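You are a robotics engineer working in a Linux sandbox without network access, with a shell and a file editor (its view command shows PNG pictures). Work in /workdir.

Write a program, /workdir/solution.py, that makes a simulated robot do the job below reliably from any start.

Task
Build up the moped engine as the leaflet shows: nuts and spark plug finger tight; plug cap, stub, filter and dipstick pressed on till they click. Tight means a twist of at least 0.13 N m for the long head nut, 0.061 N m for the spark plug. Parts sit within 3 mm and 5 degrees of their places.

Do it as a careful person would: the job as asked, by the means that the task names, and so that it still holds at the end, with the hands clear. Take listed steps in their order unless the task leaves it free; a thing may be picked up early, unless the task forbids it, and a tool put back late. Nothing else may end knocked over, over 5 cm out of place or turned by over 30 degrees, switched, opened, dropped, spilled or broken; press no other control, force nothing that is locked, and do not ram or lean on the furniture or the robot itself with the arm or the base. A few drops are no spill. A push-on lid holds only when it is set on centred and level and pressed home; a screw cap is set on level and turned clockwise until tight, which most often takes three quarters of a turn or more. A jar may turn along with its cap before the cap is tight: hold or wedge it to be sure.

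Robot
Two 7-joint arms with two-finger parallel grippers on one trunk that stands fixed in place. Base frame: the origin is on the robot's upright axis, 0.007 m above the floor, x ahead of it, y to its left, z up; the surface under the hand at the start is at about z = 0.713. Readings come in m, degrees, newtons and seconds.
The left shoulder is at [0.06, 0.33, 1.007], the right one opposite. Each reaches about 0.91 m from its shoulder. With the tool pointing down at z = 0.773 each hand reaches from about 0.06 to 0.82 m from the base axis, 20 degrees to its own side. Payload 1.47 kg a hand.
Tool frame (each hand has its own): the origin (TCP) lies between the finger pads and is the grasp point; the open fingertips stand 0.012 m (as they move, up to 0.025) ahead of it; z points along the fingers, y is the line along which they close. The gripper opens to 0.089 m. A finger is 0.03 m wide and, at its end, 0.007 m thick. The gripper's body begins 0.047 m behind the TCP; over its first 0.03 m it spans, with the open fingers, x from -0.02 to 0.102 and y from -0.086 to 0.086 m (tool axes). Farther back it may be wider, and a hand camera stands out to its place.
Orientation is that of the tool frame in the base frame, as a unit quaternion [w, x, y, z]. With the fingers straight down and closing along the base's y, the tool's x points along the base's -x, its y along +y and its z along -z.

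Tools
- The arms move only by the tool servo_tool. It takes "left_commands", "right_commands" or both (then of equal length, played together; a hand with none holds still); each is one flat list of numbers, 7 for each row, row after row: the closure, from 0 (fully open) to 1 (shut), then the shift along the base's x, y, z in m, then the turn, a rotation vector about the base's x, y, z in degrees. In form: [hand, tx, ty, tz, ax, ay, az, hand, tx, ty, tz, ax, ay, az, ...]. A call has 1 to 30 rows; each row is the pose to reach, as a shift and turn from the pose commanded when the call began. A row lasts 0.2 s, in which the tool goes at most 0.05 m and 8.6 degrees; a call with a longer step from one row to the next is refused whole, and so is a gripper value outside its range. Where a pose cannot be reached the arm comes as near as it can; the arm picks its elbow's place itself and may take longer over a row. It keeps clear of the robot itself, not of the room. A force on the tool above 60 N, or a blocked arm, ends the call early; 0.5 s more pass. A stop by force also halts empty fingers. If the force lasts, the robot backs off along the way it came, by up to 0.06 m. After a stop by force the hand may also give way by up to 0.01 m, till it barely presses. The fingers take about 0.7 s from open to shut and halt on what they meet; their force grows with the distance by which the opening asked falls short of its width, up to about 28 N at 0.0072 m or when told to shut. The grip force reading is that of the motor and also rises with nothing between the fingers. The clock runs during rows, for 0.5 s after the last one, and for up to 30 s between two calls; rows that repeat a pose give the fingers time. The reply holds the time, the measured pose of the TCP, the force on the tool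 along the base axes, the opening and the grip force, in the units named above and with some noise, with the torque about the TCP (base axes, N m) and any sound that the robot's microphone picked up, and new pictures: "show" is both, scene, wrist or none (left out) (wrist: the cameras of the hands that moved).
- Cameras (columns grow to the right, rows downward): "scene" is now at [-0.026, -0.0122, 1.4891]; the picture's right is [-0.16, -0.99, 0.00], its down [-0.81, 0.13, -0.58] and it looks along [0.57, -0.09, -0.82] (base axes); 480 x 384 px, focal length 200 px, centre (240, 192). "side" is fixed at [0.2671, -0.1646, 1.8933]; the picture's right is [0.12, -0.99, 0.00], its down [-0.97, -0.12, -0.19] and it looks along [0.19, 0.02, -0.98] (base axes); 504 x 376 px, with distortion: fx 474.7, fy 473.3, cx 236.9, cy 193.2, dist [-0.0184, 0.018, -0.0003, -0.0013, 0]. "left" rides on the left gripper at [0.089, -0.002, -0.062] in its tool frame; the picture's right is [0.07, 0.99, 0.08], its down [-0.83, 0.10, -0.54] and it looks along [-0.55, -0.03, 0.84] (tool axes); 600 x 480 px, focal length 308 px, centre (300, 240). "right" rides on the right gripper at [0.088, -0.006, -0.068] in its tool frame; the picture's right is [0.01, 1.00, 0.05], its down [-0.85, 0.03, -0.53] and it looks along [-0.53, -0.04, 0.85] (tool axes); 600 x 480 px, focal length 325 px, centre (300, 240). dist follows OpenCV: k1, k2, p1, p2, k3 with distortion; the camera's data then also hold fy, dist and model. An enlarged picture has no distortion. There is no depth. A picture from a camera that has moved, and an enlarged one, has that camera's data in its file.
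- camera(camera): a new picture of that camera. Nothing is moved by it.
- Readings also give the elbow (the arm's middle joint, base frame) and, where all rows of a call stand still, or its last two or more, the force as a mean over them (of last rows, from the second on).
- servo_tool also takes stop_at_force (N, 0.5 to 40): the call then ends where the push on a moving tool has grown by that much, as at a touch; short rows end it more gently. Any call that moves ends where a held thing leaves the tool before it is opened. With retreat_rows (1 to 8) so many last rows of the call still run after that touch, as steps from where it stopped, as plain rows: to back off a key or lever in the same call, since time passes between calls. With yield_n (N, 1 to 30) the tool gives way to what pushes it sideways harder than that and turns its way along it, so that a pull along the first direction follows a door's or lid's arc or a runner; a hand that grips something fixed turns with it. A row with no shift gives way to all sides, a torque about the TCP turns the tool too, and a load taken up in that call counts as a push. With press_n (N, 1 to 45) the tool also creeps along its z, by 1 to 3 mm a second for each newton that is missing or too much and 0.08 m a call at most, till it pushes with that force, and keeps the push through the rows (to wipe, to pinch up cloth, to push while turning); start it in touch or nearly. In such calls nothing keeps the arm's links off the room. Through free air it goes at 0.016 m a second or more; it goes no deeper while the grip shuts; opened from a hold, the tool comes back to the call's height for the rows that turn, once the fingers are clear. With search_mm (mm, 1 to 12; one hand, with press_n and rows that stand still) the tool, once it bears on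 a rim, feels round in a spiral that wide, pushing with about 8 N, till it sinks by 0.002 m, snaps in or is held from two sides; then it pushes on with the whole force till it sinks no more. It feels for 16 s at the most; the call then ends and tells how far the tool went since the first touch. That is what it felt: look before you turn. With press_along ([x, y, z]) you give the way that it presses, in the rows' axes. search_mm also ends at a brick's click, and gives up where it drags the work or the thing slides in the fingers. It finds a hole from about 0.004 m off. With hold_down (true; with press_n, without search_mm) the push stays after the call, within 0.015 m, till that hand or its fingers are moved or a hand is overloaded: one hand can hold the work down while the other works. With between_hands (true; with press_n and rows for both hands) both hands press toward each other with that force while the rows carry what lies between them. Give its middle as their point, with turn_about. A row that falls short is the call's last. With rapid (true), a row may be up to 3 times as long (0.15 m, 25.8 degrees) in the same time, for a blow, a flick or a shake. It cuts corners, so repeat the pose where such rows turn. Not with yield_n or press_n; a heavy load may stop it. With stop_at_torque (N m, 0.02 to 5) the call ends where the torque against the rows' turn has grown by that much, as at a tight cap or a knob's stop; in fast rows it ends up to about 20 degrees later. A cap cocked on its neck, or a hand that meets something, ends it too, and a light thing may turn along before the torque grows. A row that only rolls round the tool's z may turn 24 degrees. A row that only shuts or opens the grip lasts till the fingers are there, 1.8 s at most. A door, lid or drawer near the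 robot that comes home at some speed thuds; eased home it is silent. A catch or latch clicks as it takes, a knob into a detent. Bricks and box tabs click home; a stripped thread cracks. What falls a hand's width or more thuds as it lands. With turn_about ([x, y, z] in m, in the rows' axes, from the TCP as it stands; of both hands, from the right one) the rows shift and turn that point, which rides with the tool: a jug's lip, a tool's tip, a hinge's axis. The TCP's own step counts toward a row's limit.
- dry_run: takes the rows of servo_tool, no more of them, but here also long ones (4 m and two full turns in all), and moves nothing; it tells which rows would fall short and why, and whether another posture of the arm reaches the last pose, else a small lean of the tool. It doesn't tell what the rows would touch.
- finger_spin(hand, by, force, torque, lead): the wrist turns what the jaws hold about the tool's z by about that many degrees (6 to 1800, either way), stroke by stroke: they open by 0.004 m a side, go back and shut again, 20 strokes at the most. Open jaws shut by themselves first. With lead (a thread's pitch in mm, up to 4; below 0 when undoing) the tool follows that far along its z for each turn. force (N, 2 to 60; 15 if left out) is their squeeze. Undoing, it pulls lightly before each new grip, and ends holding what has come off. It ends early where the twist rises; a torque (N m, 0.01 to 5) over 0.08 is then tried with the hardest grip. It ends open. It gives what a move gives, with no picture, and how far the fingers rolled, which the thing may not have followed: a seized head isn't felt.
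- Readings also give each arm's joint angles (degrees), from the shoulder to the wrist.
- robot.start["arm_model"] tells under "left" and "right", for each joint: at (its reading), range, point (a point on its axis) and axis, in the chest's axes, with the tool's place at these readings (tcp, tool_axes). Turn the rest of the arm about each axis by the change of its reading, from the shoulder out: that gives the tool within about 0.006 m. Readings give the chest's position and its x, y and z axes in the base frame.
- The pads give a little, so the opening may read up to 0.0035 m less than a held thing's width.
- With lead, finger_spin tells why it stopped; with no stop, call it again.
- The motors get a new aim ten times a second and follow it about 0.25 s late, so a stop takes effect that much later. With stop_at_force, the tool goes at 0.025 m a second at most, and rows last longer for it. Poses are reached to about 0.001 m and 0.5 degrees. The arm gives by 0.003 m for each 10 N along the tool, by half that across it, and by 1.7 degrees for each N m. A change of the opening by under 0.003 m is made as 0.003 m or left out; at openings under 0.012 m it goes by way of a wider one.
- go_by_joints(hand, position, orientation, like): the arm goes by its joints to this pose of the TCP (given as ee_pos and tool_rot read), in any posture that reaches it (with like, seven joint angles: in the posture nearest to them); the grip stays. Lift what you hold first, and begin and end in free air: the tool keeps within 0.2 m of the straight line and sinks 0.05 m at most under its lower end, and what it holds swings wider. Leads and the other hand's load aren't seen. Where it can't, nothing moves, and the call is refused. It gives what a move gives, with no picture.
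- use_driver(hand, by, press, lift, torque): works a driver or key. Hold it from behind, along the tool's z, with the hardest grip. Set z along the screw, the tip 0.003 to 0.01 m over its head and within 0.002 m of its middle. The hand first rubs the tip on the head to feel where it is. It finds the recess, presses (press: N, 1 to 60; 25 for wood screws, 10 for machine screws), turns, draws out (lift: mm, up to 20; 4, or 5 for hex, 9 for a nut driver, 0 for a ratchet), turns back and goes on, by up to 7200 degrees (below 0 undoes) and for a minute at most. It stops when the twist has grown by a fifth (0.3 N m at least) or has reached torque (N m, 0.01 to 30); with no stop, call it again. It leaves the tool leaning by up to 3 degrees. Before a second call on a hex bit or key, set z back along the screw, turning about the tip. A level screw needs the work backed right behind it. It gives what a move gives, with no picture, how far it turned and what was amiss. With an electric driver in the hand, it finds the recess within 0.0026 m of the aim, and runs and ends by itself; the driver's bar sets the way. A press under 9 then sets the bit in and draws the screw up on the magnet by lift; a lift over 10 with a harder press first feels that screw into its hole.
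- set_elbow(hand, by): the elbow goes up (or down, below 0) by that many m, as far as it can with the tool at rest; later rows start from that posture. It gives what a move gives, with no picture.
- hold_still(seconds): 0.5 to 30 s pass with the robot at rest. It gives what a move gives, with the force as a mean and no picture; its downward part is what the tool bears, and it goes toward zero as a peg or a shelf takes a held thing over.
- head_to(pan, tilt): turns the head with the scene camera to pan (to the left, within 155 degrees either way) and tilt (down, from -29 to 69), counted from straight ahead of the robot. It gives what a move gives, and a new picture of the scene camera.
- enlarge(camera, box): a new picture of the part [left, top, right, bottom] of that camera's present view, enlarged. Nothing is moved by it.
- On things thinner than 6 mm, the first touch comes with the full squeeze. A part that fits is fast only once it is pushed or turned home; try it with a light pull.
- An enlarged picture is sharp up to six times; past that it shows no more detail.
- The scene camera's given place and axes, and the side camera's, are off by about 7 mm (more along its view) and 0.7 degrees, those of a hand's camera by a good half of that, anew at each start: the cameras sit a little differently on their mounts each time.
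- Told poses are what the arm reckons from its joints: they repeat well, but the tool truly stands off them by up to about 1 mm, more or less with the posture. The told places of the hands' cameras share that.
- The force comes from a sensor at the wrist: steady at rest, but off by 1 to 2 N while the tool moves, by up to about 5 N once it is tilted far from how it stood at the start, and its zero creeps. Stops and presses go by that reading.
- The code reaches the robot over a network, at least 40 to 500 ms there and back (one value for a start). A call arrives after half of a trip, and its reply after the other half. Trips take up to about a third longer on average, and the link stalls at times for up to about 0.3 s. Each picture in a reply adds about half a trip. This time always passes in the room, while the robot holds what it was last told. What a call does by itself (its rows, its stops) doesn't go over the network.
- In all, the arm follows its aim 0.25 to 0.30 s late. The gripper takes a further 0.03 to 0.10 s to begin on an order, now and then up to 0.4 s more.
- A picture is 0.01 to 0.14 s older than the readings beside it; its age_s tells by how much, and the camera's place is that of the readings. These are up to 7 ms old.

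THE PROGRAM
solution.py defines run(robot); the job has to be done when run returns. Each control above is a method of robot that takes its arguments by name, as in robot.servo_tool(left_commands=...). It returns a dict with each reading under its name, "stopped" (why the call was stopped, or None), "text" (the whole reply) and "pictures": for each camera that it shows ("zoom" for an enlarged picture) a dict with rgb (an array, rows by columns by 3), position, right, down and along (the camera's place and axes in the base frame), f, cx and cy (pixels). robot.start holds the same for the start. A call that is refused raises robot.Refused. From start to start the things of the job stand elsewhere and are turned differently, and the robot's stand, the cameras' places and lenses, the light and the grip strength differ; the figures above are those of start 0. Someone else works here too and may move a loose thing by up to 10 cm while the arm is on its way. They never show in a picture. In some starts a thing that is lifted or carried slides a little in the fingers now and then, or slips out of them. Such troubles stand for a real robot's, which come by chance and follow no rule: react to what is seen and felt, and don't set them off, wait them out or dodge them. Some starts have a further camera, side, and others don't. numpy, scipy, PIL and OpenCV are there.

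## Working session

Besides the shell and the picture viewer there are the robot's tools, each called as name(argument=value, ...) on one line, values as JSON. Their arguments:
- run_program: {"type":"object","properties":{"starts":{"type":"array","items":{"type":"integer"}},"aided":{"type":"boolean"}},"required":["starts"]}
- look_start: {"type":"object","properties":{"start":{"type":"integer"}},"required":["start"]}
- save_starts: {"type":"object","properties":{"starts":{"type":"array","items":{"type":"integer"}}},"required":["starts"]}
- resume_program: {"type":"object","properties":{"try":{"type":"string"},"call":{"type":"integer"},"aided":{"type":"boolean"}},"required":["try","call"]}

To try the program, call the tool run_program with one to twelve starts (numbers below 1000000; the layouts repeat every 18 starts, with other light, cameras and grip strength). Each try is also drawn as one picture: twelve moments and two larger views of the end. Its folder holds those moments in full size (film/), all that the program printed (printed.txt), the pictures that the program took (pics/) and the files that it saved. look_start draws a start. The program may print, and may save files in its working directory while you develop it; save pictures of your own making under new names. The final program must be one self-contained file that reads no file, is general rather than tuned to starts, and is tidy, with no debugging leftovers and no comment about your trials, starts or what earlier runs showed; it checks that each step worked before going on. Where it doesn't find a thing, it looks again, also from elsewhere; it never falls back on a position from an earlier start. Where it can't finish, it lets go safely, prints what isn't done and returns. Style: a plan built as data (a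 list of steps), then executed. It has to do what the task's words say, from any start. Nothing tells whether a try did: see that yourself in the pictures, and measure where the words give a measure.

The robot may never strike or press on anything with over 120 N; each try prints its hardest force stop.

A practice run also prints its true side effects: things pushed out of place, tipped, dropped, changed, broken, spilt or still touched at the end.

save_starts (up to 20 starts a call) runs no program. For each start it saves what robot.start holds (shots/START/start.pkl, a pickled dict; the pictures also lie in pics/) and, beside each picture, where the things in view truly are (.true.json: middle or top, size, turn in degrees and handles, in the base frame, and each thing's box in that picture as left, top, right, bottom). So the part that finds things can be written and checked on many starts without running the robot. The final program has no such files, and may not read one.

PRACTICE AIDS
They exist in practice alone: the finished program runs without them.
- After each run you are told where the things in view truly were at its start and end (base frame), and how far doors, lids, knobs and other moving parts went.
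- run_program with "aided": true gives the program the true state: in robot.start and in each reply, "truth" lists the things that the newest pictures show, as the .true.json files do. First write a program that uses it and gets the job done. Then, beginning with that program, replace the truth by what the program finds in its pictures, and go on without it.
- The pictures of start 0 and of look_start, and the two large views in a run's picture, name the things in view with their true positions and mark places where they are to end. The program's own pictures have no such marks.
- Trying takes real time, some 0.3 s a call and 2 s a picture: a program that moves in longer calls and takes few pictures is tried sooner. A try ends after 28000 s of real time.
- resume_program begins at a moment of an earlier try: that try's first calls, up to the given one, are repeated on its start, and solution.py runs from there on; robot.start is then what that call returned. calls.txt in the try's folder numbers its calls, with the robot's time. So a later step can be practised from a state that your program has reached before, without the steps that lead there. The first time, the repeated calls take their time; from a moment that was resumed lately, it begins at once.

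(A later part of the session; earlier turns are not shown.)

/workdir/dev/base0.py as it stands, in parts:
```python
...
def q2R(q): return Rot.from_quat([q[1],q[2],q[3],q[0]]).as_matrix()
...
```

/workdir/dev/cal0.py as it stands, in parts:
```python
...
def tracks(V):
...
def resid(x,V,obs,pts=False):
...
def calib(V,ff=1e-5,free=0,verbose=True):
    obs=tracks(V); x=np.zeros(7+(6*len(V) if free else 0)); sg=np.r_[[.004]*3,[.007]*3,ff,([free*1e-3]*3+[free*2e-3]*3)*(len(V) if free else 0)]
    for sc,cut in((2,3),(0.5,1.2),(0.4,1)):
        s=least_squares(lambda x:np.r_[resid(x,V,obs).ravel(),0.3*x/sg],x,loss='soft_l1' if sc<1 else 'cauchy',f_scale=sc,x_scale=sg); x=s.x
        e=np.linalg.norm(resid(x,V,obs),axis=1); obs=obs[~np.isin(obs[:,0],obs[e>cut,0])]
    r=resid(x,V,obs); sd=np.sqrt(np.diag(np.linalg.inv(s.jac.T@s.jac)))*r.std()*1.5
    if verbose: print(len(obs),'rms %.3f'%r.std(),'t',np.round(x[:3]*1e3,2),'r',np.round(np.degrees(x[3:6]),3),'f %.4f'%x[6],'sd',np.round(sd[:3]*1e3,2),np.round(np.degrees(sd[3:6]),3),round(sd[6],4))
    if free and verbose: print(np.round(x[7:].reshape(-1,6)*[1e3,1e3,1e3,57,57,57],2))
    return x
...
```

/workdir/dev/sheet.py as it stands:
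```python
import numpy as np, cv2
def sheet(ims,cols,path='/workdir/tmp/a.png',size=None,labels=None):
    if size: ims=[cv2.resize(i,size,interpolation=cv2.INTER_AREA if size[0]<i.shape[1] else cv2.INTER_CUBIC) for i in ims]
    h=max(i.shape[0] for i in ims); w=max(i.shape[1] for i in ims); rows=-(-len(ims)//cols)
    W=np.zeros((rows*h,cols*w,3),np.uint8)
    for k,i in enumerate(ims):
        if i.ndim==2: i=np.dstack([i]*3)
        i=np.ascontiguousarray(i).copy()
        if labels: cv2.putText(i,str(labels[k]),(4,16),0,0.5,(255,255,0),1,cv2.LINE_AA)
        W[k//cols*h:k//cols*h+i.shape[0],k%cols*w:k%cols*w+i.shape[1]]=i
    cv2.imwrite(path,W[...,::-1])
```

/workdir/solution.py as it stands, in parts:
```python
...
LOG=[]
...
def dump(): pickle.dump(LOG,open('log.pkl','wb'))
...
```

View /workdir/tmp/a.png

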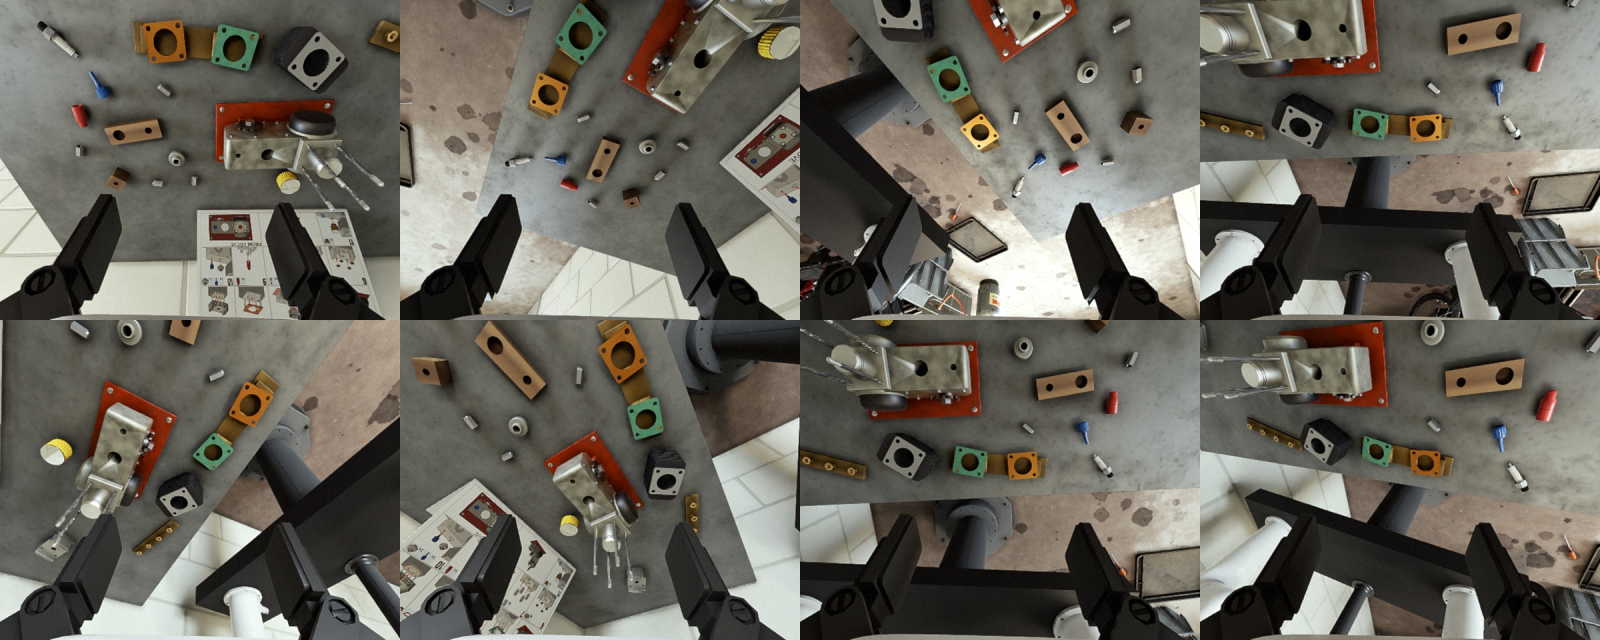

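```bash
cd /workdir; sed -i 's/\[.004\]\*3,\[.007\]/[.004,.004,.02],[.007]/' dev/cal0.py; cat > tmp/r.py <<'E'
import sys; sys.path.insert(0,'dev')
from cal0 import *
L=pickle.load(open('tmp/geo4.pkl','rb')); V=L[:10]
x=calib(V); obs=tracks(V); r=resid(x,V,obs); e=np.linalg.norm(r,axis=1)
for v in range(10):
    m=obs[:,1]==v; print(v,m.sum(),np.round(np.percentile(e[m],[25,50,75,90]),2),np.round(np.median(r[m],0),2))
calib(V[1:],1e-5,0.15); calib(V,1e-5,0.15)
R=[c for c in L if c['hand']=='right']
calib(R,1e-5,0)
for s in list(range(22))+[35,36,53,1800,1801,1817]:
    d=pickle.load(open(f'shots/{s}/start.pkl','rb'))
    o=[]
    for n in('left','right'):
        c=d['pictures'][n]; R=q2R(d[n+'_tool_rot']); o+=[np.round(R.T@(c['position']-d[n+'_ee_pos'])*1000),np.round(R.T@c['along'],2),'dist' in c,c['rgb'].shape[:2]]
    print(s,*o,'dist' in d['pictures']['scene'])
E
python3 tmp/r.py
```

```text
2248 rms 0.245 t [ -1.09   2.49 -20.89] r [0.287 0.265 0.434] f -0.0000 sd [0.05 0.09 0.12] [0.01  0.01  0.012] 0.0
0 446 [ 0.19  0.5   7.43 56.47] [-0.   -0.02]
1 415 [ 0.2   0.48  3.44 51.7 ] [-0.    0.01]
2 459 [ 0.16  0.35  1.39 34.71] [-0.03  0.06]
3 441 [ 0.19  0.46  3.21 30.94] [0.   0.04]
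4 306 [ 0.27  0.89  9.58 57.45] [-0.11  0.03]
5 383 [ 0.2   0.61  5.36 50.37] [-0.    0.05]
6 361 [ 0.2   0.42  1.91 17.35] [-0.02 -0.11]
7 313 [ 0.21  0.52  2.77 25.6 ] [0.   0.08]
8 403 [ 0.18  0.39  2.31 23.1 ] [ 0.01 -0.02]
9 450 [ 0.19  0.51 14.07 98.22] [-0.    0.03]
1834 rms 0.243 t [ -1.51   0.75 -16.67] r [0.253 0.341 0.38 ] f -0.0000 sd [0.15 0.34 0.77] [0.024 0.032 0.043] 0.0
[[ 0.25  0.21 -0.14 -0.07 -0.01  0.02]
 [-0.02 -0.08 -0.13 -0.03  0.02 -0.02]
 [-0.06  0.05 -0.02  0.    0.01 -0.  ]
 [ 0.01  0.09  0.59  0.02 -0.03  0.  ]
 [-0.24 -0.59  0.06 -0.16 -0.02 -0.  ]
 [ 0.16  0.28 -0.59  0.02  0.01 -0.03]
 [-0.23 -0.02 -0.08 -0.02 -0.01  0.02]
 [ 0.23  0.05  0.07  0.07 -0.   -0.03]
 [-0.06 -5.1   6.39  0.6   0.52  0.04]]
2108 rms 0.258 t [ -1.07   1.31 -16.31] r [0.321 0.226 0.406] f -0.0000 sd [0.15 0.31 0.67] [0.02  0.039 0.043] 0.0
[[ 0.07  2.69  1.21  0.01 -0.32 -0.05]
 [-0.53  0.12 -0.08 -0.06  0.11  0.08]
 [-0.19 -0.01 -0.22 -0.01  0.05  0.01]
 [ 0.07 -0.16  0.09 -0.02 -0.01  0.  ]
 [ 0.44 -1.85 -0.92 -0.31 -0.04 -0.1 ]
 [ 0.28  0.15  0.61  0.01  0.04  0.02]
 [ 0.14 -0.01 -0.25  0.02 -0.01  0.  ]
 [-0.34 -0.17 -0.05 -0.   -0.02  0.02]
 [-0.2   0.02 -0.05  0.09  0.05  0.  ]
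 [ 0.04  0.03  7.64  0.76 -0.01 -0.2 ]]
2675 rms 0.245 t [ -1.16   2.42 -21.01] r [0.281 0.286 0.408] f -0.0000 sd [0.04 0.09 0.1 ] [0.009 0.008 0.009] 0.0
0 [ 87.  -1. -63.] [-0.55 -0.03  0.83] False (480, 600) [ 87.  -5. -67.] [-0.53 -0.04  0.85] False (480, 600) False
1 [ 89.   6. -68.] [-0.45 -0.04  0.89] False (480, 600) [ 95.   3. -67.] [-0.46  0.05  0.89] False (480, 600) False
2 [ 92.  -2. -66.] [-0.55  0.05  0.84] False (480, 600) [ 89.   5. -64.] [-0.57  0.02  0.82] False (480, 600) False
3 [ 92.   2. -65.] [-0.52  0.    0.86] False (480, 600) [ 86.  -4. -66.] [-0.59  0.03  0.81] False (480, 600) False
4 [ 85.   1. -67.] [-0.59  0.05  0.81] False (480, 600) [ 84.  -2. -52.] [-0.55  0.03  0.83] False (480, 600) False
5 [ 92.  -4. -69.] [-0.54  0.06  0.84] False (480, 600) [ 90.   6. -67.] [-0.45  0.05  0.89] False (480, 600) False
6 [ 86.  -2. -63.] [-0.48 -0.05  0.88] False (480, 600) [ 88.   5. -65.] [-0.59 -0.    0.81] False (480, 600) False
7 [ 86.   1. -68.] [-0.58  0.04  0.82] False (480, 600) [ 94.  -5. -64.] [-0.52  0.04  0.85] False (480, 600) False
8 [ 93.   2. -67.] [-0.54 -0.01  0.84] False (480, 600) [ 92.   5. -62.] [-0.5   0.05  0.86] False (480, 600) False
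9 [ 91.  -2. -63.] [-0.59 -0.03  0.81] False (480, 600) [ 88.  -4. -65.] [-0.58  0.01  0.81] False (480, 600) False
10 [ 95.  -3. -68.] [-0.52 -0.01  0.85] False (480, 600) [ 95.   1. -67.] [-0.48  0.04  0.88] False (480, 600) False
11 [ 91.   2. -66.] [-0.57  0.05  0.82] False (480, 600) [ 86.   1. -62.] [-0.46 -0.07  0.89] False (480, 600) False
12 [ 84.  -4. -64.] [-0.46  0.02  0.89] False (480, 600) [ 92.  -4. -63.] [-0.56  0.03  0.83] False (480, 600) False
13 [ 91.  -4. -63.] [-0.52 -0.03  0.85] False (480, 600) [ 90.   2. -62.] [-0.58 -0.01  0.81] False (480, 600) False
14 [ 91.   3. -65.] [-0.52  0.02  0.85] False (480, 600) [ 90.  -1. -61.] [-0.5  -0.06  0.86] False (480, 600) False
15 [ 85.  -6. -64.] [-0.58 -0.03  0.81] False (480, 600) [ 91.   1. -66.] [-0.5   0.06  0.86] False (480, 600) False
16 [ 84.   4. -67.] [-0.52  0.07  0.85] False (480, 600) [ 91.   6. -61.] [-0.54 -0.07  0.84] False (480, 600) False
17 [ 84.   6. -64.] [-0.58  0.03  0.82] False (480, 600) [ 87.   3. -67.] [-0.47  0.04  0.88] False (480, 600) False
18 [ 91.  -2. -63.] [-0.51  0.02  0.86] False (480, 600) [ 90.  -2. -67.] [-0.47 -0.05  0.88] False (480, 600) False
19 [ 87.   1. -64.] [-0.47 -0.04  0.88] False (480, 600) [ 85.   6. -65.] [-0.54  0.03  0.84] False (480, 600) False
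20 [ 91.   1. -66.] [-0.58 -0.02  0.81] False (480, 600) [ 86.   2. -62.] [-0.53  0.01  0.85] False (480, 600) False
21 [ 83.   4. -63.] [-0.53  0.07  0.85] False (480, 600) [ 92.   1. -63.] [-0.55  0.04  0.84] False (480, 600) False
35 [ 90.  -2. -62.] [-0.44  0.06  0.89] False (480, 600) [ 86.   5. -64.] [-0.56 -0.07  0.83] False (480, 600) False
36 [ 86.   1. -63.] [-0.45  0.06  0.89] False (480, 600) [ 90.  -1. -62.] [-0.46  0.03  0.89] False (480, 600) False
53 [ 84.   0. -66.] [-0.49  0.04  0.87] False (480, 600) [ 84.  -1. -63.] [-0.58 -0.02  0.82] False (480, 600) False
1800 [ 83.  -0. -64.] [-0.59 -0.04  0.81] False (480, 600) [ 89.   3. -62.] [-0.47  0.    0.88] False (480, 600) False
1801 [ 85.   0. -68.] [-0.54  0.06  0.84] False (480, 600) [ 85.  -5. -63.] [-0.54 -0.02  0.84] False (480, 600) False
1817 [ 93.  -0. -68.] [-0.55 -0.07  0.83] False (480, 600) [ 87.  -2. -64.] [-0.47 -0.04  0.88] False (480, 600) False
```

```bash
cd /workdir; cat > tmp/r.py <<'E'
import sys; sys.path.insert(0,'dev')
from cal0 import *
np.set_printoptions(suppress=True,linewidth=150)
L=pickle.load(open('tmp/geo4.pkl','rb')); V=L[:10]
x=calib(V); obs=tracks(V); r,X=resid(x,V,obs,True); e=np.linalg.norm(r,axis=1)
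obs=obs[~np.isin(obs[:,0],obs[e>2.5,0])]
t=obs[:,0].astype(int); d=np.einsum('ni,ni->n',X[t]-np.array([c['position'] for c in V])[obs[:,1].astype(int)],np.array([c['along'] for c in V])[obs[:,1].astype(int)])
print(np.histogram(d,[-100,0,0.05,0.1,0.15,0.2,0.3,0.5,0.8,2,100]))
obs=obs[~np.isin(obs[:,0],obs[d<0.2,0])]
for free in (1e-4,0.15,0.5):
    sg=np.r_[[.004,.004,.02],[.007]*3,1e-5,([free*1e-3]*3+[free*2e-3]*3)*10]
    s=least_squares(lambda x:np.r_[resid(x,V,obs).ravel()/(1+(resid(x,V,obs).ravel()/0.5)**2)**0.25,0.3*x/sg],np.r_[x,np.zeros(60)],x_scale=sg)
    print(free,s.cost,np.round(s.x[:3]*1e3,2),np.round(np.degrees(s.x[3:6]),3))
    if free>0.1: print(np.round(s.x[7:].reshape(-1,6)*[1e3,1e3,1e3,57,57,57],2))
E
python3 tmp/r.py
```

```text
2248 rms 0.245 t [ -1.09   2.49 -20.89] r [0.287 0.265 0.434] f -0.0000 sd [0.05 0.09 0.12] [0.01  0.01  0.012] 0.0
(array([   8,    5,    7,    5,    5,  387, 1427,  234,  638,   65]), array([-100.  ,    0.  ,    0.05,    0.1 ,    0.15,    0.2 ,    0.3 ,    0.5 ,    0.8 ,    2.  ,  100.  ]))
0.0001 250.47759354876828 [ -1.16   2.63 -20.73] [0.305 0.266 0.443]
0.15 239.77049121680236 [ -1.29   2.43 -20.43] [0.298 0.313 0.387]
[[-0.01 -0.02 -0.11 -0.    0.01  0.01]
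 [-0.04 -0.05 -0.26 -0.01 -0.    0.01]
 [-0.2  -0.07  0.01 -0.01 -0.   -0.01]
 [-0.11  0.01  0.07 -0.    0.   -0.01]
 [ 0.08  0.02  0.23  0.   -0.01  0.  ]
 [ 0.05  0.    0.03 -0.01  0.01 -0.01]
 [ 0.16  0.08  0.08  0.02 -0.01 -0.  ]
 [ 0.07 -0.17  0.07 -0.01  0.01  0.02]
 [ 0.05 -0.04 -0.17  0.03 -0.   -0.01]
 [-0.05  0.24  0.04  0.01 -0.   -0.  ]]
0.5 237.86113237648763 [ -1.31   2.34 -20.29] [0.294 0.326 0.365]
[[ 0.03 -0.08 -0.2  -0.    0.02  0.03]
 [-0.06 -0.01 -0.51 -0.03 -0.01  0.02]
 [-0.27 -0.07 -0.07 -0.01  0.   -0.01]
 [-0.15  0.05  0.17  0.    0.01 -0.01]
 [ 0.01  0.01  0.5   0.01 -0.02  0.01]
 [ 0.24 -0.1   0.03 -0.01  0.04 -0.02]
 [ 0.09  0.06  0.17  0.02 -0.02 -0.01]
 [ 0.17 -0.24  0.21 -0.02  0.01  0.02]
 [ 0.05 -0.15 -0.38  0.03 -0.   -0.02]
 [-0.11  0.51  0.08  0.01 -0.03  0.  ]]
```

```bash
cd /workdir; mkdir -p src data; cat > src/10_geometry.py <<'E'
import itertools
from collections import namedtuple
from functools import cached_property

import cv2
import numpy as np
from numpy.linalg import inv, norm
from scipy import ndimage
from scipy.optimize import least_squares
from scipy.spatial.transform import Rotation

MM = 0.001
X, Y, Z = np.eye(3)


class Trouble(Exception):
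    """An action did not work out; the step that it belongs to may be tried again."""


# ---------------------------------------------------------------- poses (4 x 4 matrices)

def unit(v):
    v = np.asarray(v, float)
    return v / np.maximum(norm(v, axis=-1, keepdims=True), 1e-12)


def pose(axes=np.eye(3), origin=(0, 0, 0)):
    T = np.eye(4)
    T[:3, :3], T[:3, 3] = axes, origin
    return T


def shift(*by):
    return pose(origin=np.ravel(by))


def turn(axis, degrees):
    return pose(Rotation.from_rotvec(unit(axis) * degrees, degrees=True).as_matrix())


def about(point, T):
    """The motion T, taken about a point instead of the origin."""
    return shift(point) @ T @ shift(-np.asarray(point))


def apply(T, points):
    return np.asarray(points) @ T[:3, :3].T + T[:3, 3]


def turn_between(A, B):
    """Rotation vector (degrees, base axes) that takes pose A's axes to pose B's."""
    return Rotation.from_matrix(B[..., :3, :3] @ np.swapaxes(A[..., :3, :3], -1, -2)).as_rotvec(degrees=True)


def angle(a, b):
    return np.degrees(np.arccos(np.clip(np.sum(unit(a) * unit(b), axis=-1), -1, 1)))


def heading(v):
    return np.degrees(np.arctan2(v[1], v[0]))


DOWN = turn(Y, 180)


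E
cat > dev/x_survey.py <<'E'
import pickle, time
class Chain:
    def __init__(self, start, name):
        model, chest = start["arm_model"][name], np.array(start["chest position"])
        self.at = np.array(model["at"])
        self.low, self.high = np.array(model["range"]).T
        self.points, self.axes = np.array(model["point"]) + chest, unit(model["axis"])
        self.tool = pose(Rotation.from_matrix(np.array(model["tool_axes"]).T).as_matrix(), model["tcp"] + chest)
        self.shoulder = self.points[0]
    def forward(self, joints):
        R, t = np.tile(np.eye(3), (len(joints), 1, 1)), np.zeros((len(joints), 3))
        points, axes = [], []
        for p, a, by in zip(self.points, self.axes, np.radians(joints - self.at).T[:, :, None, None]):
            points.append(R @ p + t); axes.append(R @ a)
            K = np.cross(np.eye(3), a)
            R = R @ (np.eye(3) + np.sin(by) * K + (1 - np.cos(by)) * K @ K)
            t = points[-1] - R @ p
        T = np.tile(np.eye(4), (len(joints), 1, 1)); T[:, :3, :3], T[:, :3, 3] = R, t
        return T @ self.tool, np.stack(points, 1), np.stack(axes, 1)
    def solve(self, targets, joints, mobility=(1,1,0,1,1,1,1), rounds=40):
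        joints = np.array(joints, float)
        for _ in range(rounds):
            T, points, axes = self.forward(joints)
            error = np.c_[targets[:, :3, 3] - T[:, :3, 3], 0.25 * np.radians(turn_between(T, targets))]
            J = np.concatenate([np.cross(axes, T[:, None, :3, 3] - points), 0.25 * axes], 2) * np.array(mobility)[:, None]
            step = np.degrees(J @ np.linalg.solve(J.transpose(0, 2, 1) @ J + 1e-4 * np.eye(6), error[..., None]))[..., 0]
            joints += step / np.maximum(1, abs(step[:, :6]).max(1, keepdims=True) / 20)
            joints[:, 6] = (joints[:, 6] + 180) % 360 - 180
            joints[:, :6] = np.clip(joints, self.low + 4, self.high - 4)[:, :6]
        return joints, norm(error, axis=1)
def cam_pose(c): return pose(Rotation.from_matrix(np.array([c['right'],c['down'],c['along']]).T).as_matrix(),c['position'])
def tool_pose(r,n):
    w,x,y,z=r[n+'_tool_rot']; return pose(Rotation.from_quat([x,y,z,w]).as_matrix(),r[n+'_ee_pos'])
def run(robot):
    t0=time.time(); LOG=[]
    K={n:Chain(robot.start,n) for n in('left','right')}
    def jump(n,T):
        k=K[n]; az=heading(T[:3,3]-0.25*T[:3,2]-k.shoulder)*k.axes[0][2]
        seeds=np.array([[az-j,10,j,100,0,70,0] for j in (0,20,-20,40,-40)])
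        q,e=k.solve(np.tile(T,(5,1,1)),seeds); P=k.forward(q)[1]
        cost=e*1e4+abs(q[:,2])/100+np.maximum(0,P[:,3,1]-0.33)*30; i=cost.argmin()
        x,y,z,w=Rotation.from_matrix(T[:3,:3]).as_quat()
        try: r=robot.go_by_joints(hand=n,position=T[:3,3].tolist(),orientation=[float(v) for v in(w,x,y,z)],like=q[i].tolist())
        except robot.Refused as ex: print('REF',n,T[:3,3],e[i],ex); return
        if r['stopped']: print('STOP',r['stopped'])
        if abs(q[i]-r[n+'_joint angles']).max()>8: print(n,np.round(q[i]),r[n+'_joint angles'])
        return r
    def keep(r,c,cam,tag):
        d=dict(c,cam=cam,tag=tag)
        if r: d.update(T=tool_pose(r,cam),j=r[cam+'_joint angles'],gap=r[cam+'_finger_gap'])
        LOG.append(d)
    park=lambda s: shift(0.24,0.32*s,1.15)@turn(Z,180)@DOWN
    jump('right',park(-1)); jump('left',park(1))
    r=robot.head_to(pan=0,tilt=52); keep(None,r['pictures']['scene'],'scene','wide'); c=r['pictures']['scene']; truth=r.get('truth')
    def box(c,P,h):
        q=apply(inv(cam_pose(c)),P); u,v=c['cx']+c['f']*q[0]/q[2],c['cy']+c['f']*q[1]/q[2]; h*=c['f']/q[2]
        return [float(x) for x in(u-1.25*h,v-h,u+1.25*h,v+h)]
    keep(None,robot.enlarge(camera='scene',box=box(c,[0.82,0,0.85],0.27))['pictures']['zoom'],'scene','leaflet')
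    for y in(0.27,-0.3): keep(None,robot.enlarge(camera='scene',box=box(c,[0.48,y,0.72],0.3))['pictures']['zoom'],'scene','table')
    for n,s in(('right',-1),('left',1)):
        far=0.42 if s<0 else 0.28
        for (x,y,z,yaw,tilt) in [(0.32,far,1.03,180,30),(0.6,far,1.05,180,35),(0.66,0.12,1.08,180,38),(0.36,0.1,1.05,180,25),(0.5,0.2,1.05,100,10),(0.45,0.24,1.08,20,5),(0.5,0.22,1.05,260,0),(0.58,0.03,1.08,230,20)]:
            r=jump(n,shift(x,y*s,z)@turn(Z,yaw*s)@turn(Y,tilt)@DOWN)
            if r: keep(r,robot.camera(camera=n)['pictures'][n],n,'survey')
        jump(n,park(s))
    pickle.dump(dict(start=robot.start,log=LOG,truth=truth),open('log.pkl','wb')); print(time.time()-t0)
E
cat src/10_geometry.py dev/x_survey.py > solution.py
```

```text
(no output)
```

run_program(starts=[0,1,13], aided=true)

```text
start 0: the program ran to its end; ended at 68 s after 40 calls; force stops 0; side effects: none; picture: runs/008_start0/film.png
truly, at the start (base frame, m): base gasket middle [0.379, 0.221, 0.729], turned 72.0 degrees; finned cylinder barrel middle [0.395, -0.002, 0.747], turned 68.0 degrees; copper head gasket middle [0.362, 0.108, 0.729], turned -100.0 degrees; cylinder head middle [0.551, 0.169, 0.73], turned 130.0 degrees; thick washer middle [0.354, -0.354, 0.732], turned -71.0 degrees; thick washer middle [0.358, -0.401, 0.732], turned -102.0 degrees; thick washer middle [0.36, -0.449, 0.732], turned -68.0 degrees; thick washer middle [0.362, -0.497, 0.732], turned -72.0 degrees; long head nut middle [0.501, -0.26, 0.72], turned 113.0 degrees; long head nut middle [0.423, -0.149, 0.72], turned -57.0 degrees; long head nut middle [0.657, -0.553, 0.72], turned -27.0 degrees; long head nut middle [0.395, -0.22, 0.72], turned -37.0 degrees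; spark plug middle [0.539, -0.504, 0.722], turned 178.0 degrees; spark plug cap middle [0.346, -0.248, 0.724], turned 56.0 degrees; intake stub middle [0.69, -0.128, 0.728], turned -50.0 degrees; air filter middle [0.626, -0.27, 0.737], turned 147.0 degrees
truly, at the end (base frame, m): base gasket middle [0.379, 0.221, 0.729], turned 72.0 degrees; finned cylinder barrel middle [0.395, -0.002, 0.747], turned 68.0 degrees; copper head gasket middle [0.362, 0.108, 0.729], turned -100.0 degrees; cylinder head middle [0.551, 0.169, 0.73], turned 130.0 degrees; thick washer middle [0.354, -0.354, 0.732], turned -71.0 degrees; thick washer middle [0.358, -0.401, 0.732], turned -102.0 degrees; thick washer middle [0.36, -0.449, 0.732], turned -68.0 degrees; thick washer middle [0.362, -0.497, 0.732], turned -72.0 degrees; long head nut middle [0.501, -0.26, 0.72], turned 113.0 degrees; long head nut middle [0.423, -0.149, 0.72], turned -57.0 degrees; long head nut middle [0.657, -0.553, 0.72], turned -27.0 degrees; long head nut middle [0.395, -0.22, 0.72], turned -37.0 degrees; spark plug middle [0.539, -0.504, 0.722], turned 178.0 degrees; spark plug cap middle [0.346, -0.248, 0.724], turned 56.0 degrees; intake stub middle [0.69, -0.128, 0.728], turned -50.0 degrees; air filter middle [0.626, -0.27, 0.737], turned 147.0 degrees
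40.959850788116455

start 1: the program ran to its end; ended at 61 s after 40 calls; force stops 0; side effects: none; picture: runs/008_start1/film.png
truly, at the start (base frame, m): base gasket middle [0.307, 0.076, 0.733], turned 108.0 degrees; finned cylinder barrel middle [0.43, 0.151, 0.749], turned -53.0 degrees; copper head gasket middle [0.307, 0.188, 0.733], turned 70.0 degrees; cylinder head middle [0.513, 0.287, 0.732], turned 152.0 degrees; thick washer middle [0.271, -0.206, 0.734], turned -57.0 degrees; thick washer middle [0.275, -0.253, 0.734], turned 84.0 degrees; thick washer middle [0.278, -0.3, 0.734], turned -103.0 degrees; thick washer middle [0.282, -0.348, 0.734], turned -70.0 degrees; long head nut middle [0.561, -0.231, 0.722], turned 142.0 degrees; long head nut middle [0.314, -0.019, 0.722], turned 25.0 degrees; long head nut middle [0.605, -0.21, 0.722], turned 96.0 degrees; long head nut middle [0.537, -0.176, 0.722], turned -124.0 degrees; spark plug middle [0.575, -0.01, 0.724], turned 72.0 degrees; spark plug cap middle [0.55, 0.094, 0.726], turned -102.0 degrees; intake stub middle [0.244, -0.037, 0.73], turned 101.0 degrees; air filter middle [0.581, -0.101, 0.739], turned 18.0 degrees
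truly, at the end (base frame, m): base gasket middle [0.307, 0.076, 0.733], turned 108.0 degrees; finned cylinder barrel middle [0.43, 0.151, 0.749], turned -53.0 degrees; copper head gasket middle [0.307, 0.188, 0.733], turned 70.0 degrees; cylinder head middle [0.513, 0.287, 0.732], turned 152.0 degrees; thick washer middle [0.271, -0.206, 0.734], turned -57.0 degrees; thick washer middle [0.275, -0.253, 0.734], turned 84.0 degrees; thick washer middle [0.278, -0.3, 0.734], turned -103.0 degrees; thick washer middle [0.282, -0.348, 0.734], turned -70.0 degrees; long head nut middle [0.561, -0.231, 0.722], turned 142.0 degrees; long head nut middle [0.314, -0.019, 0.722], turned 25.0 degrees; long head nut middle [0.605, -0.21, 0.722], turned 96.0 degrees; long head nut middle [0.537, -0.176, 0.722], turned -124.0 degrees; spark plug middle [0.575, -0.01, 0.724], turned 72.0 degrees; spark plug cap middle [0.55, 0.094, 0.726], turned -102.0 degrees; intake stub middle [0.244, -0.037, 0.73], turned 101.0 degrees; air filter middle [0.581, -0.101, 0.739], turned 18.0 degrees
39.03758764266968

start 13: the program ran to its end; ended at 57 s after 40 calls; force stops 0; side effects: none; picture: runs/008_start13/film.png
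truly, at the start (base frame, m): base gasket middle [0.372, 0.223, 0.734], turned 50.0 degrees; finned cylinder barrel middle [0.678, 0.013, 0.75], turned -70.0 degrees; copper head gasket middle [0.362, 0.117, 0.734], turned 79.0 degrees; cylinder head middle [0.563, 0.298, 0.733], turned -51.0 degrees; thick washer middle [0.429, -0.157, 0.735], turned -114.0 degrees; thick washer middle [0.43, -0.201, 0.735], turned 87.0 degrees; thick washer middle [0.434, -0.245, 0.735], turned 113.0 degrees; thick washer middle [0.435, -0.291, 0.735], turned 89.0 degrees; long head nut middle [0.533, 0.157, 0.724], turned 10.0 degrees; long head nut middle [0.372, 0.003, 0.724], turned -59.0 degrees; long head nut middle [0.58, -0.123, 0.724], turned -127.0 degrees; long head nut middle [0.495, -0.163, 0.724], turned 138.0 degrees; spark plug middle [0.704, -0.099, 0.726], turned -67.0 degrees; spark plug cap middle [0.428, -0.027, 0.728], turned 131.0 degrees; intake stub middle [0.615, -0.413, 0.732], turned -46.0 degrees; air filter middle [0.526, -0.45, 0.74], turned -2.0 degrees
truly, at the end (base frame, m): base gasket middle [0.372, 0.223, 0.734], turned 50.0 degrees; finned cylinder barrel middle [0.678, 0.013, 0.75], turned -70.0 degrees; copper head gasket middle [0.362, 0.117, 0.734], turned 79.0 degrees; cylinder head middle [0.563, 0.298, 0.733], turned -51.0 degrees; thick washer middle [0.429, -0.157, 0.735], turned -114.0 degrees; thick washer middle [0.43, -0.201, 0.735], turned 87.0 degrees; thick washer middle [0.434, -0.245, 0.735], turned 113.0 degrees; thick washer middle [0.435, -0.291, 0.735], turned 89.0 degrees; long head nut middle [0.533, 0.157, 0.724], turned 10.0 degrees; long head nut middle [0.372, 0.003, 0.724], turned -59.0 degrees; long head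 nut middle [0.58, -0.123, 0.724], turned -127.0 degrees; long head nut middle [0.495, -0.163, 0.724], turned 138.0 degrees; spark plug middle [0.704, -0.099, 0.726], turned -67.0 degrees; spark plug cap middle [0.428, -0.027, 0.728], turned 131.0 degrees; intake stub middle [0.615, -0.413, 0.732], turned -46.0 degrees; air filter middle [0.526, -0.45, 0.74], turned -2.0 degrees
right [ 14.  -5.   0. 109.   0.  76.  94.] [5.7, -5.1, 7.8, 108.8, 1.0, 76.2, 93.3]
37.63207030296326
```

```bash
cd /workdir; ls runs; python3 -c "
import sys,pickle,glob; sys.path.insert(0,'dev')
from sheet import *
L=pickle.load(open(glob.glob('runs/*_start13/log.pkl')[-1],'rb'))['log']
sheet([c['rgb'] for c in L],5,size=(360,288))
"
```

```text
002_start0
003_start0
005_start4
006_start5
007_start4
008_start0
008_start1
008_start13
```

View /workdir/tmp/a.png

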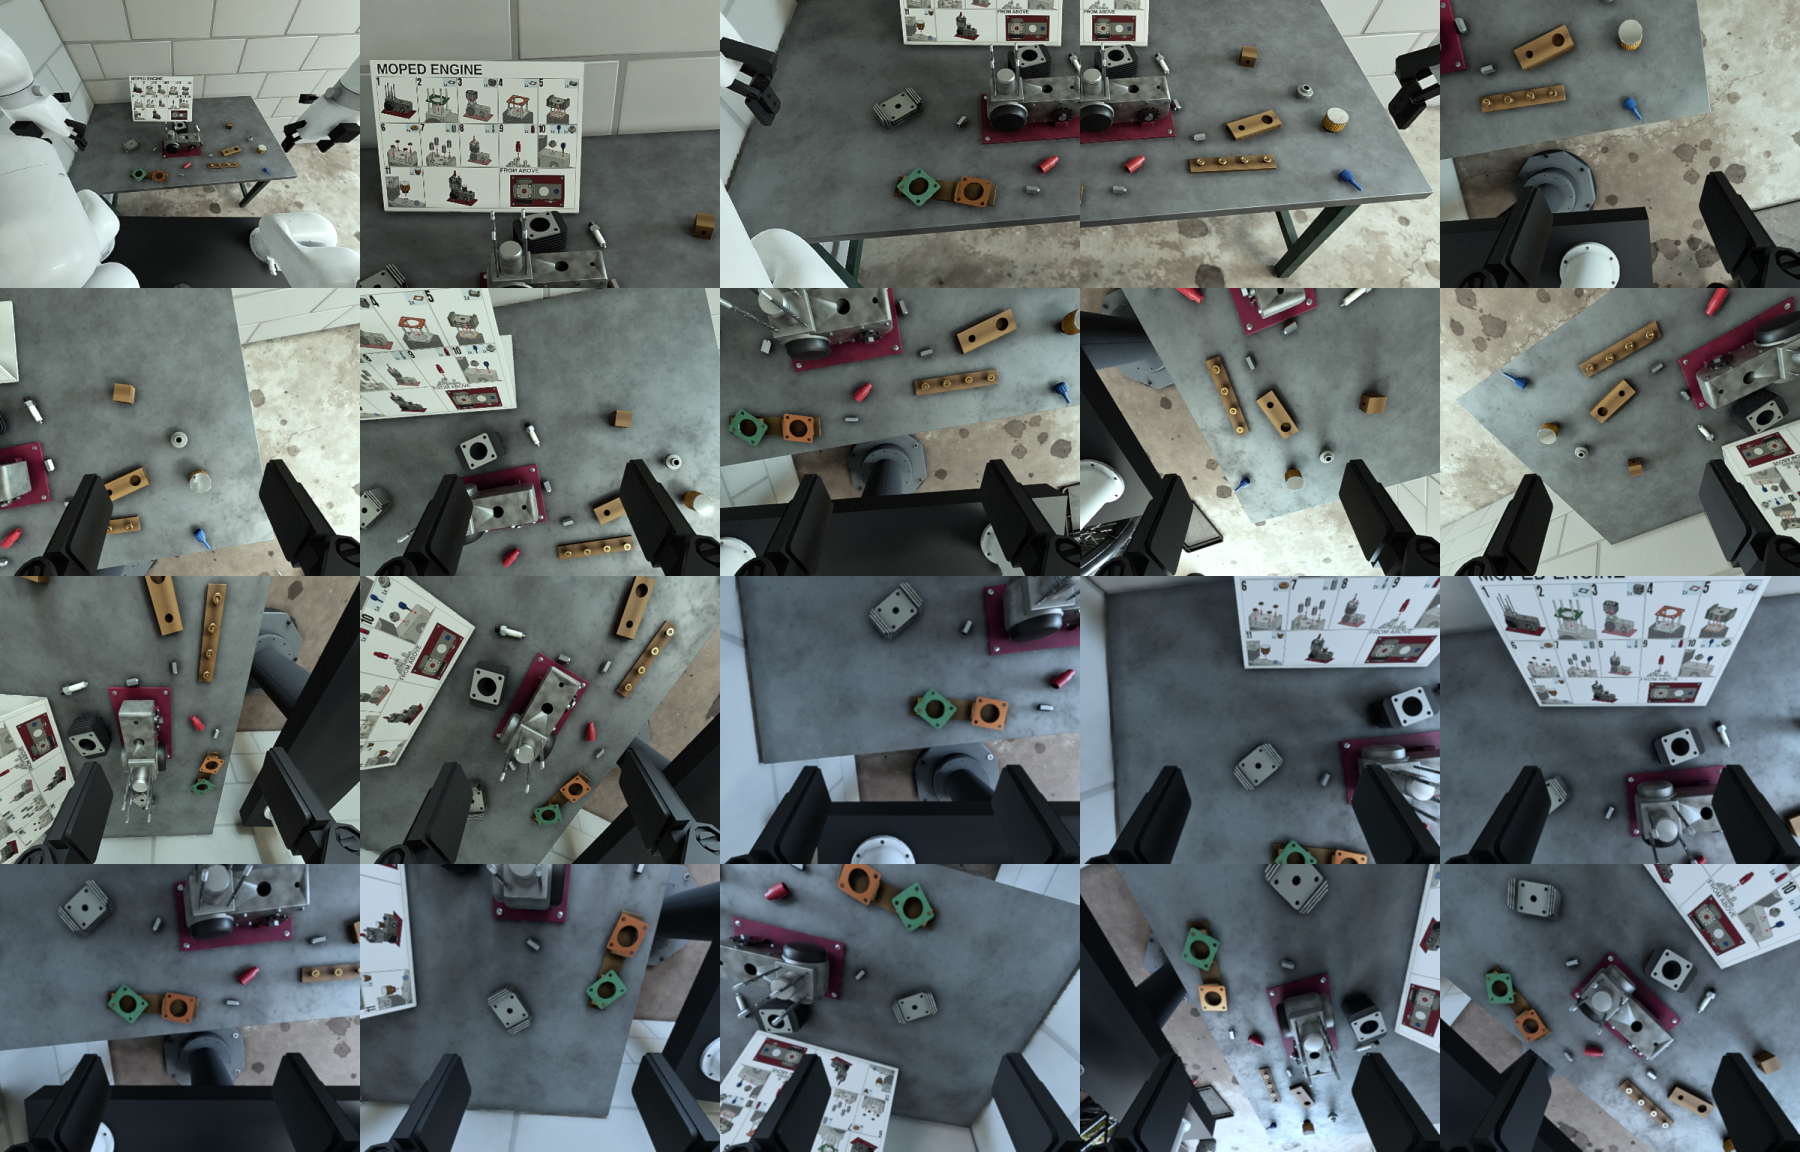

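```bash
cd /workdir; python3 - <<'E'
s=open('dev/x_survey.py').read()
s=s.replace("(0.32,far,1.03,180,30)","(0.36,far,1.05,180,35)").replace("(0.36,0.1,1.05,180,25)","(0.38,0.1,1.05,180,28)")
s=s.replace("""            if r: keep(r,robot.camera(camera=n)['pictures'][n],n,'survey')
""","""            if r:
                rr=robot.camera(camera=n); c=rr['pictures'][n]; keep(r,c,n,'survey')
                for t in rr['truth']:
                    key=(t['name'],round(t['centre'][0],2),round(t['centre'][1],2)); ALL[key]=t
                    b=box(c,t['centre'],max(0.04,0.65*max(t['size']))); u,v=(b[0]+b[2])/2,(b[1]+b[3])/2
                    if min(b)>0 and b[2]<600 and (v<240 or abs(u-300)<70 and b[3]<450) and N.get(key,0)<3 and norm(c['position']-t['centre'])<0.5:
                        N[key]=N.get(key,0)+1; keep(r,robot.enlarge(camera=n,box=b)['pictures']['zoom'],n,t['name']); LOG[-1]['thing']=t
                if yaw==20:
                    for g in (0.3,0.6,0.85,1,0):
                        r=robot.servo_tool(**{n+'_commands':[g,0,0,0,0,0,0]*2}); keep(r,robot.camera(camera=n)['pictures'][n],n,'fingers'); LOG[-1]['g']=g
                if yaw in(100,20): keep(None,robot.enlarge(camera='scene',box=box(LOG[0],np.array([x,y*s,z+0.07]),0.15))['pictures']['zoom'],'scene','gripper'); LOG[-1]['T']=tool_pose(r,n)
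""").replace("LOG=[]","LOG=[]; ALL={}; N={}").replace("truth=truth)","truth=list(ALL.values()))")
open('dev/x_survey.py','w').write(s)
E
cat src/10_geometry.py dev/x_survey.py > solution.py; df -h /workdir | tail -1
```

```text
/dev/vda        252G  1.7G   80G   3% /
```

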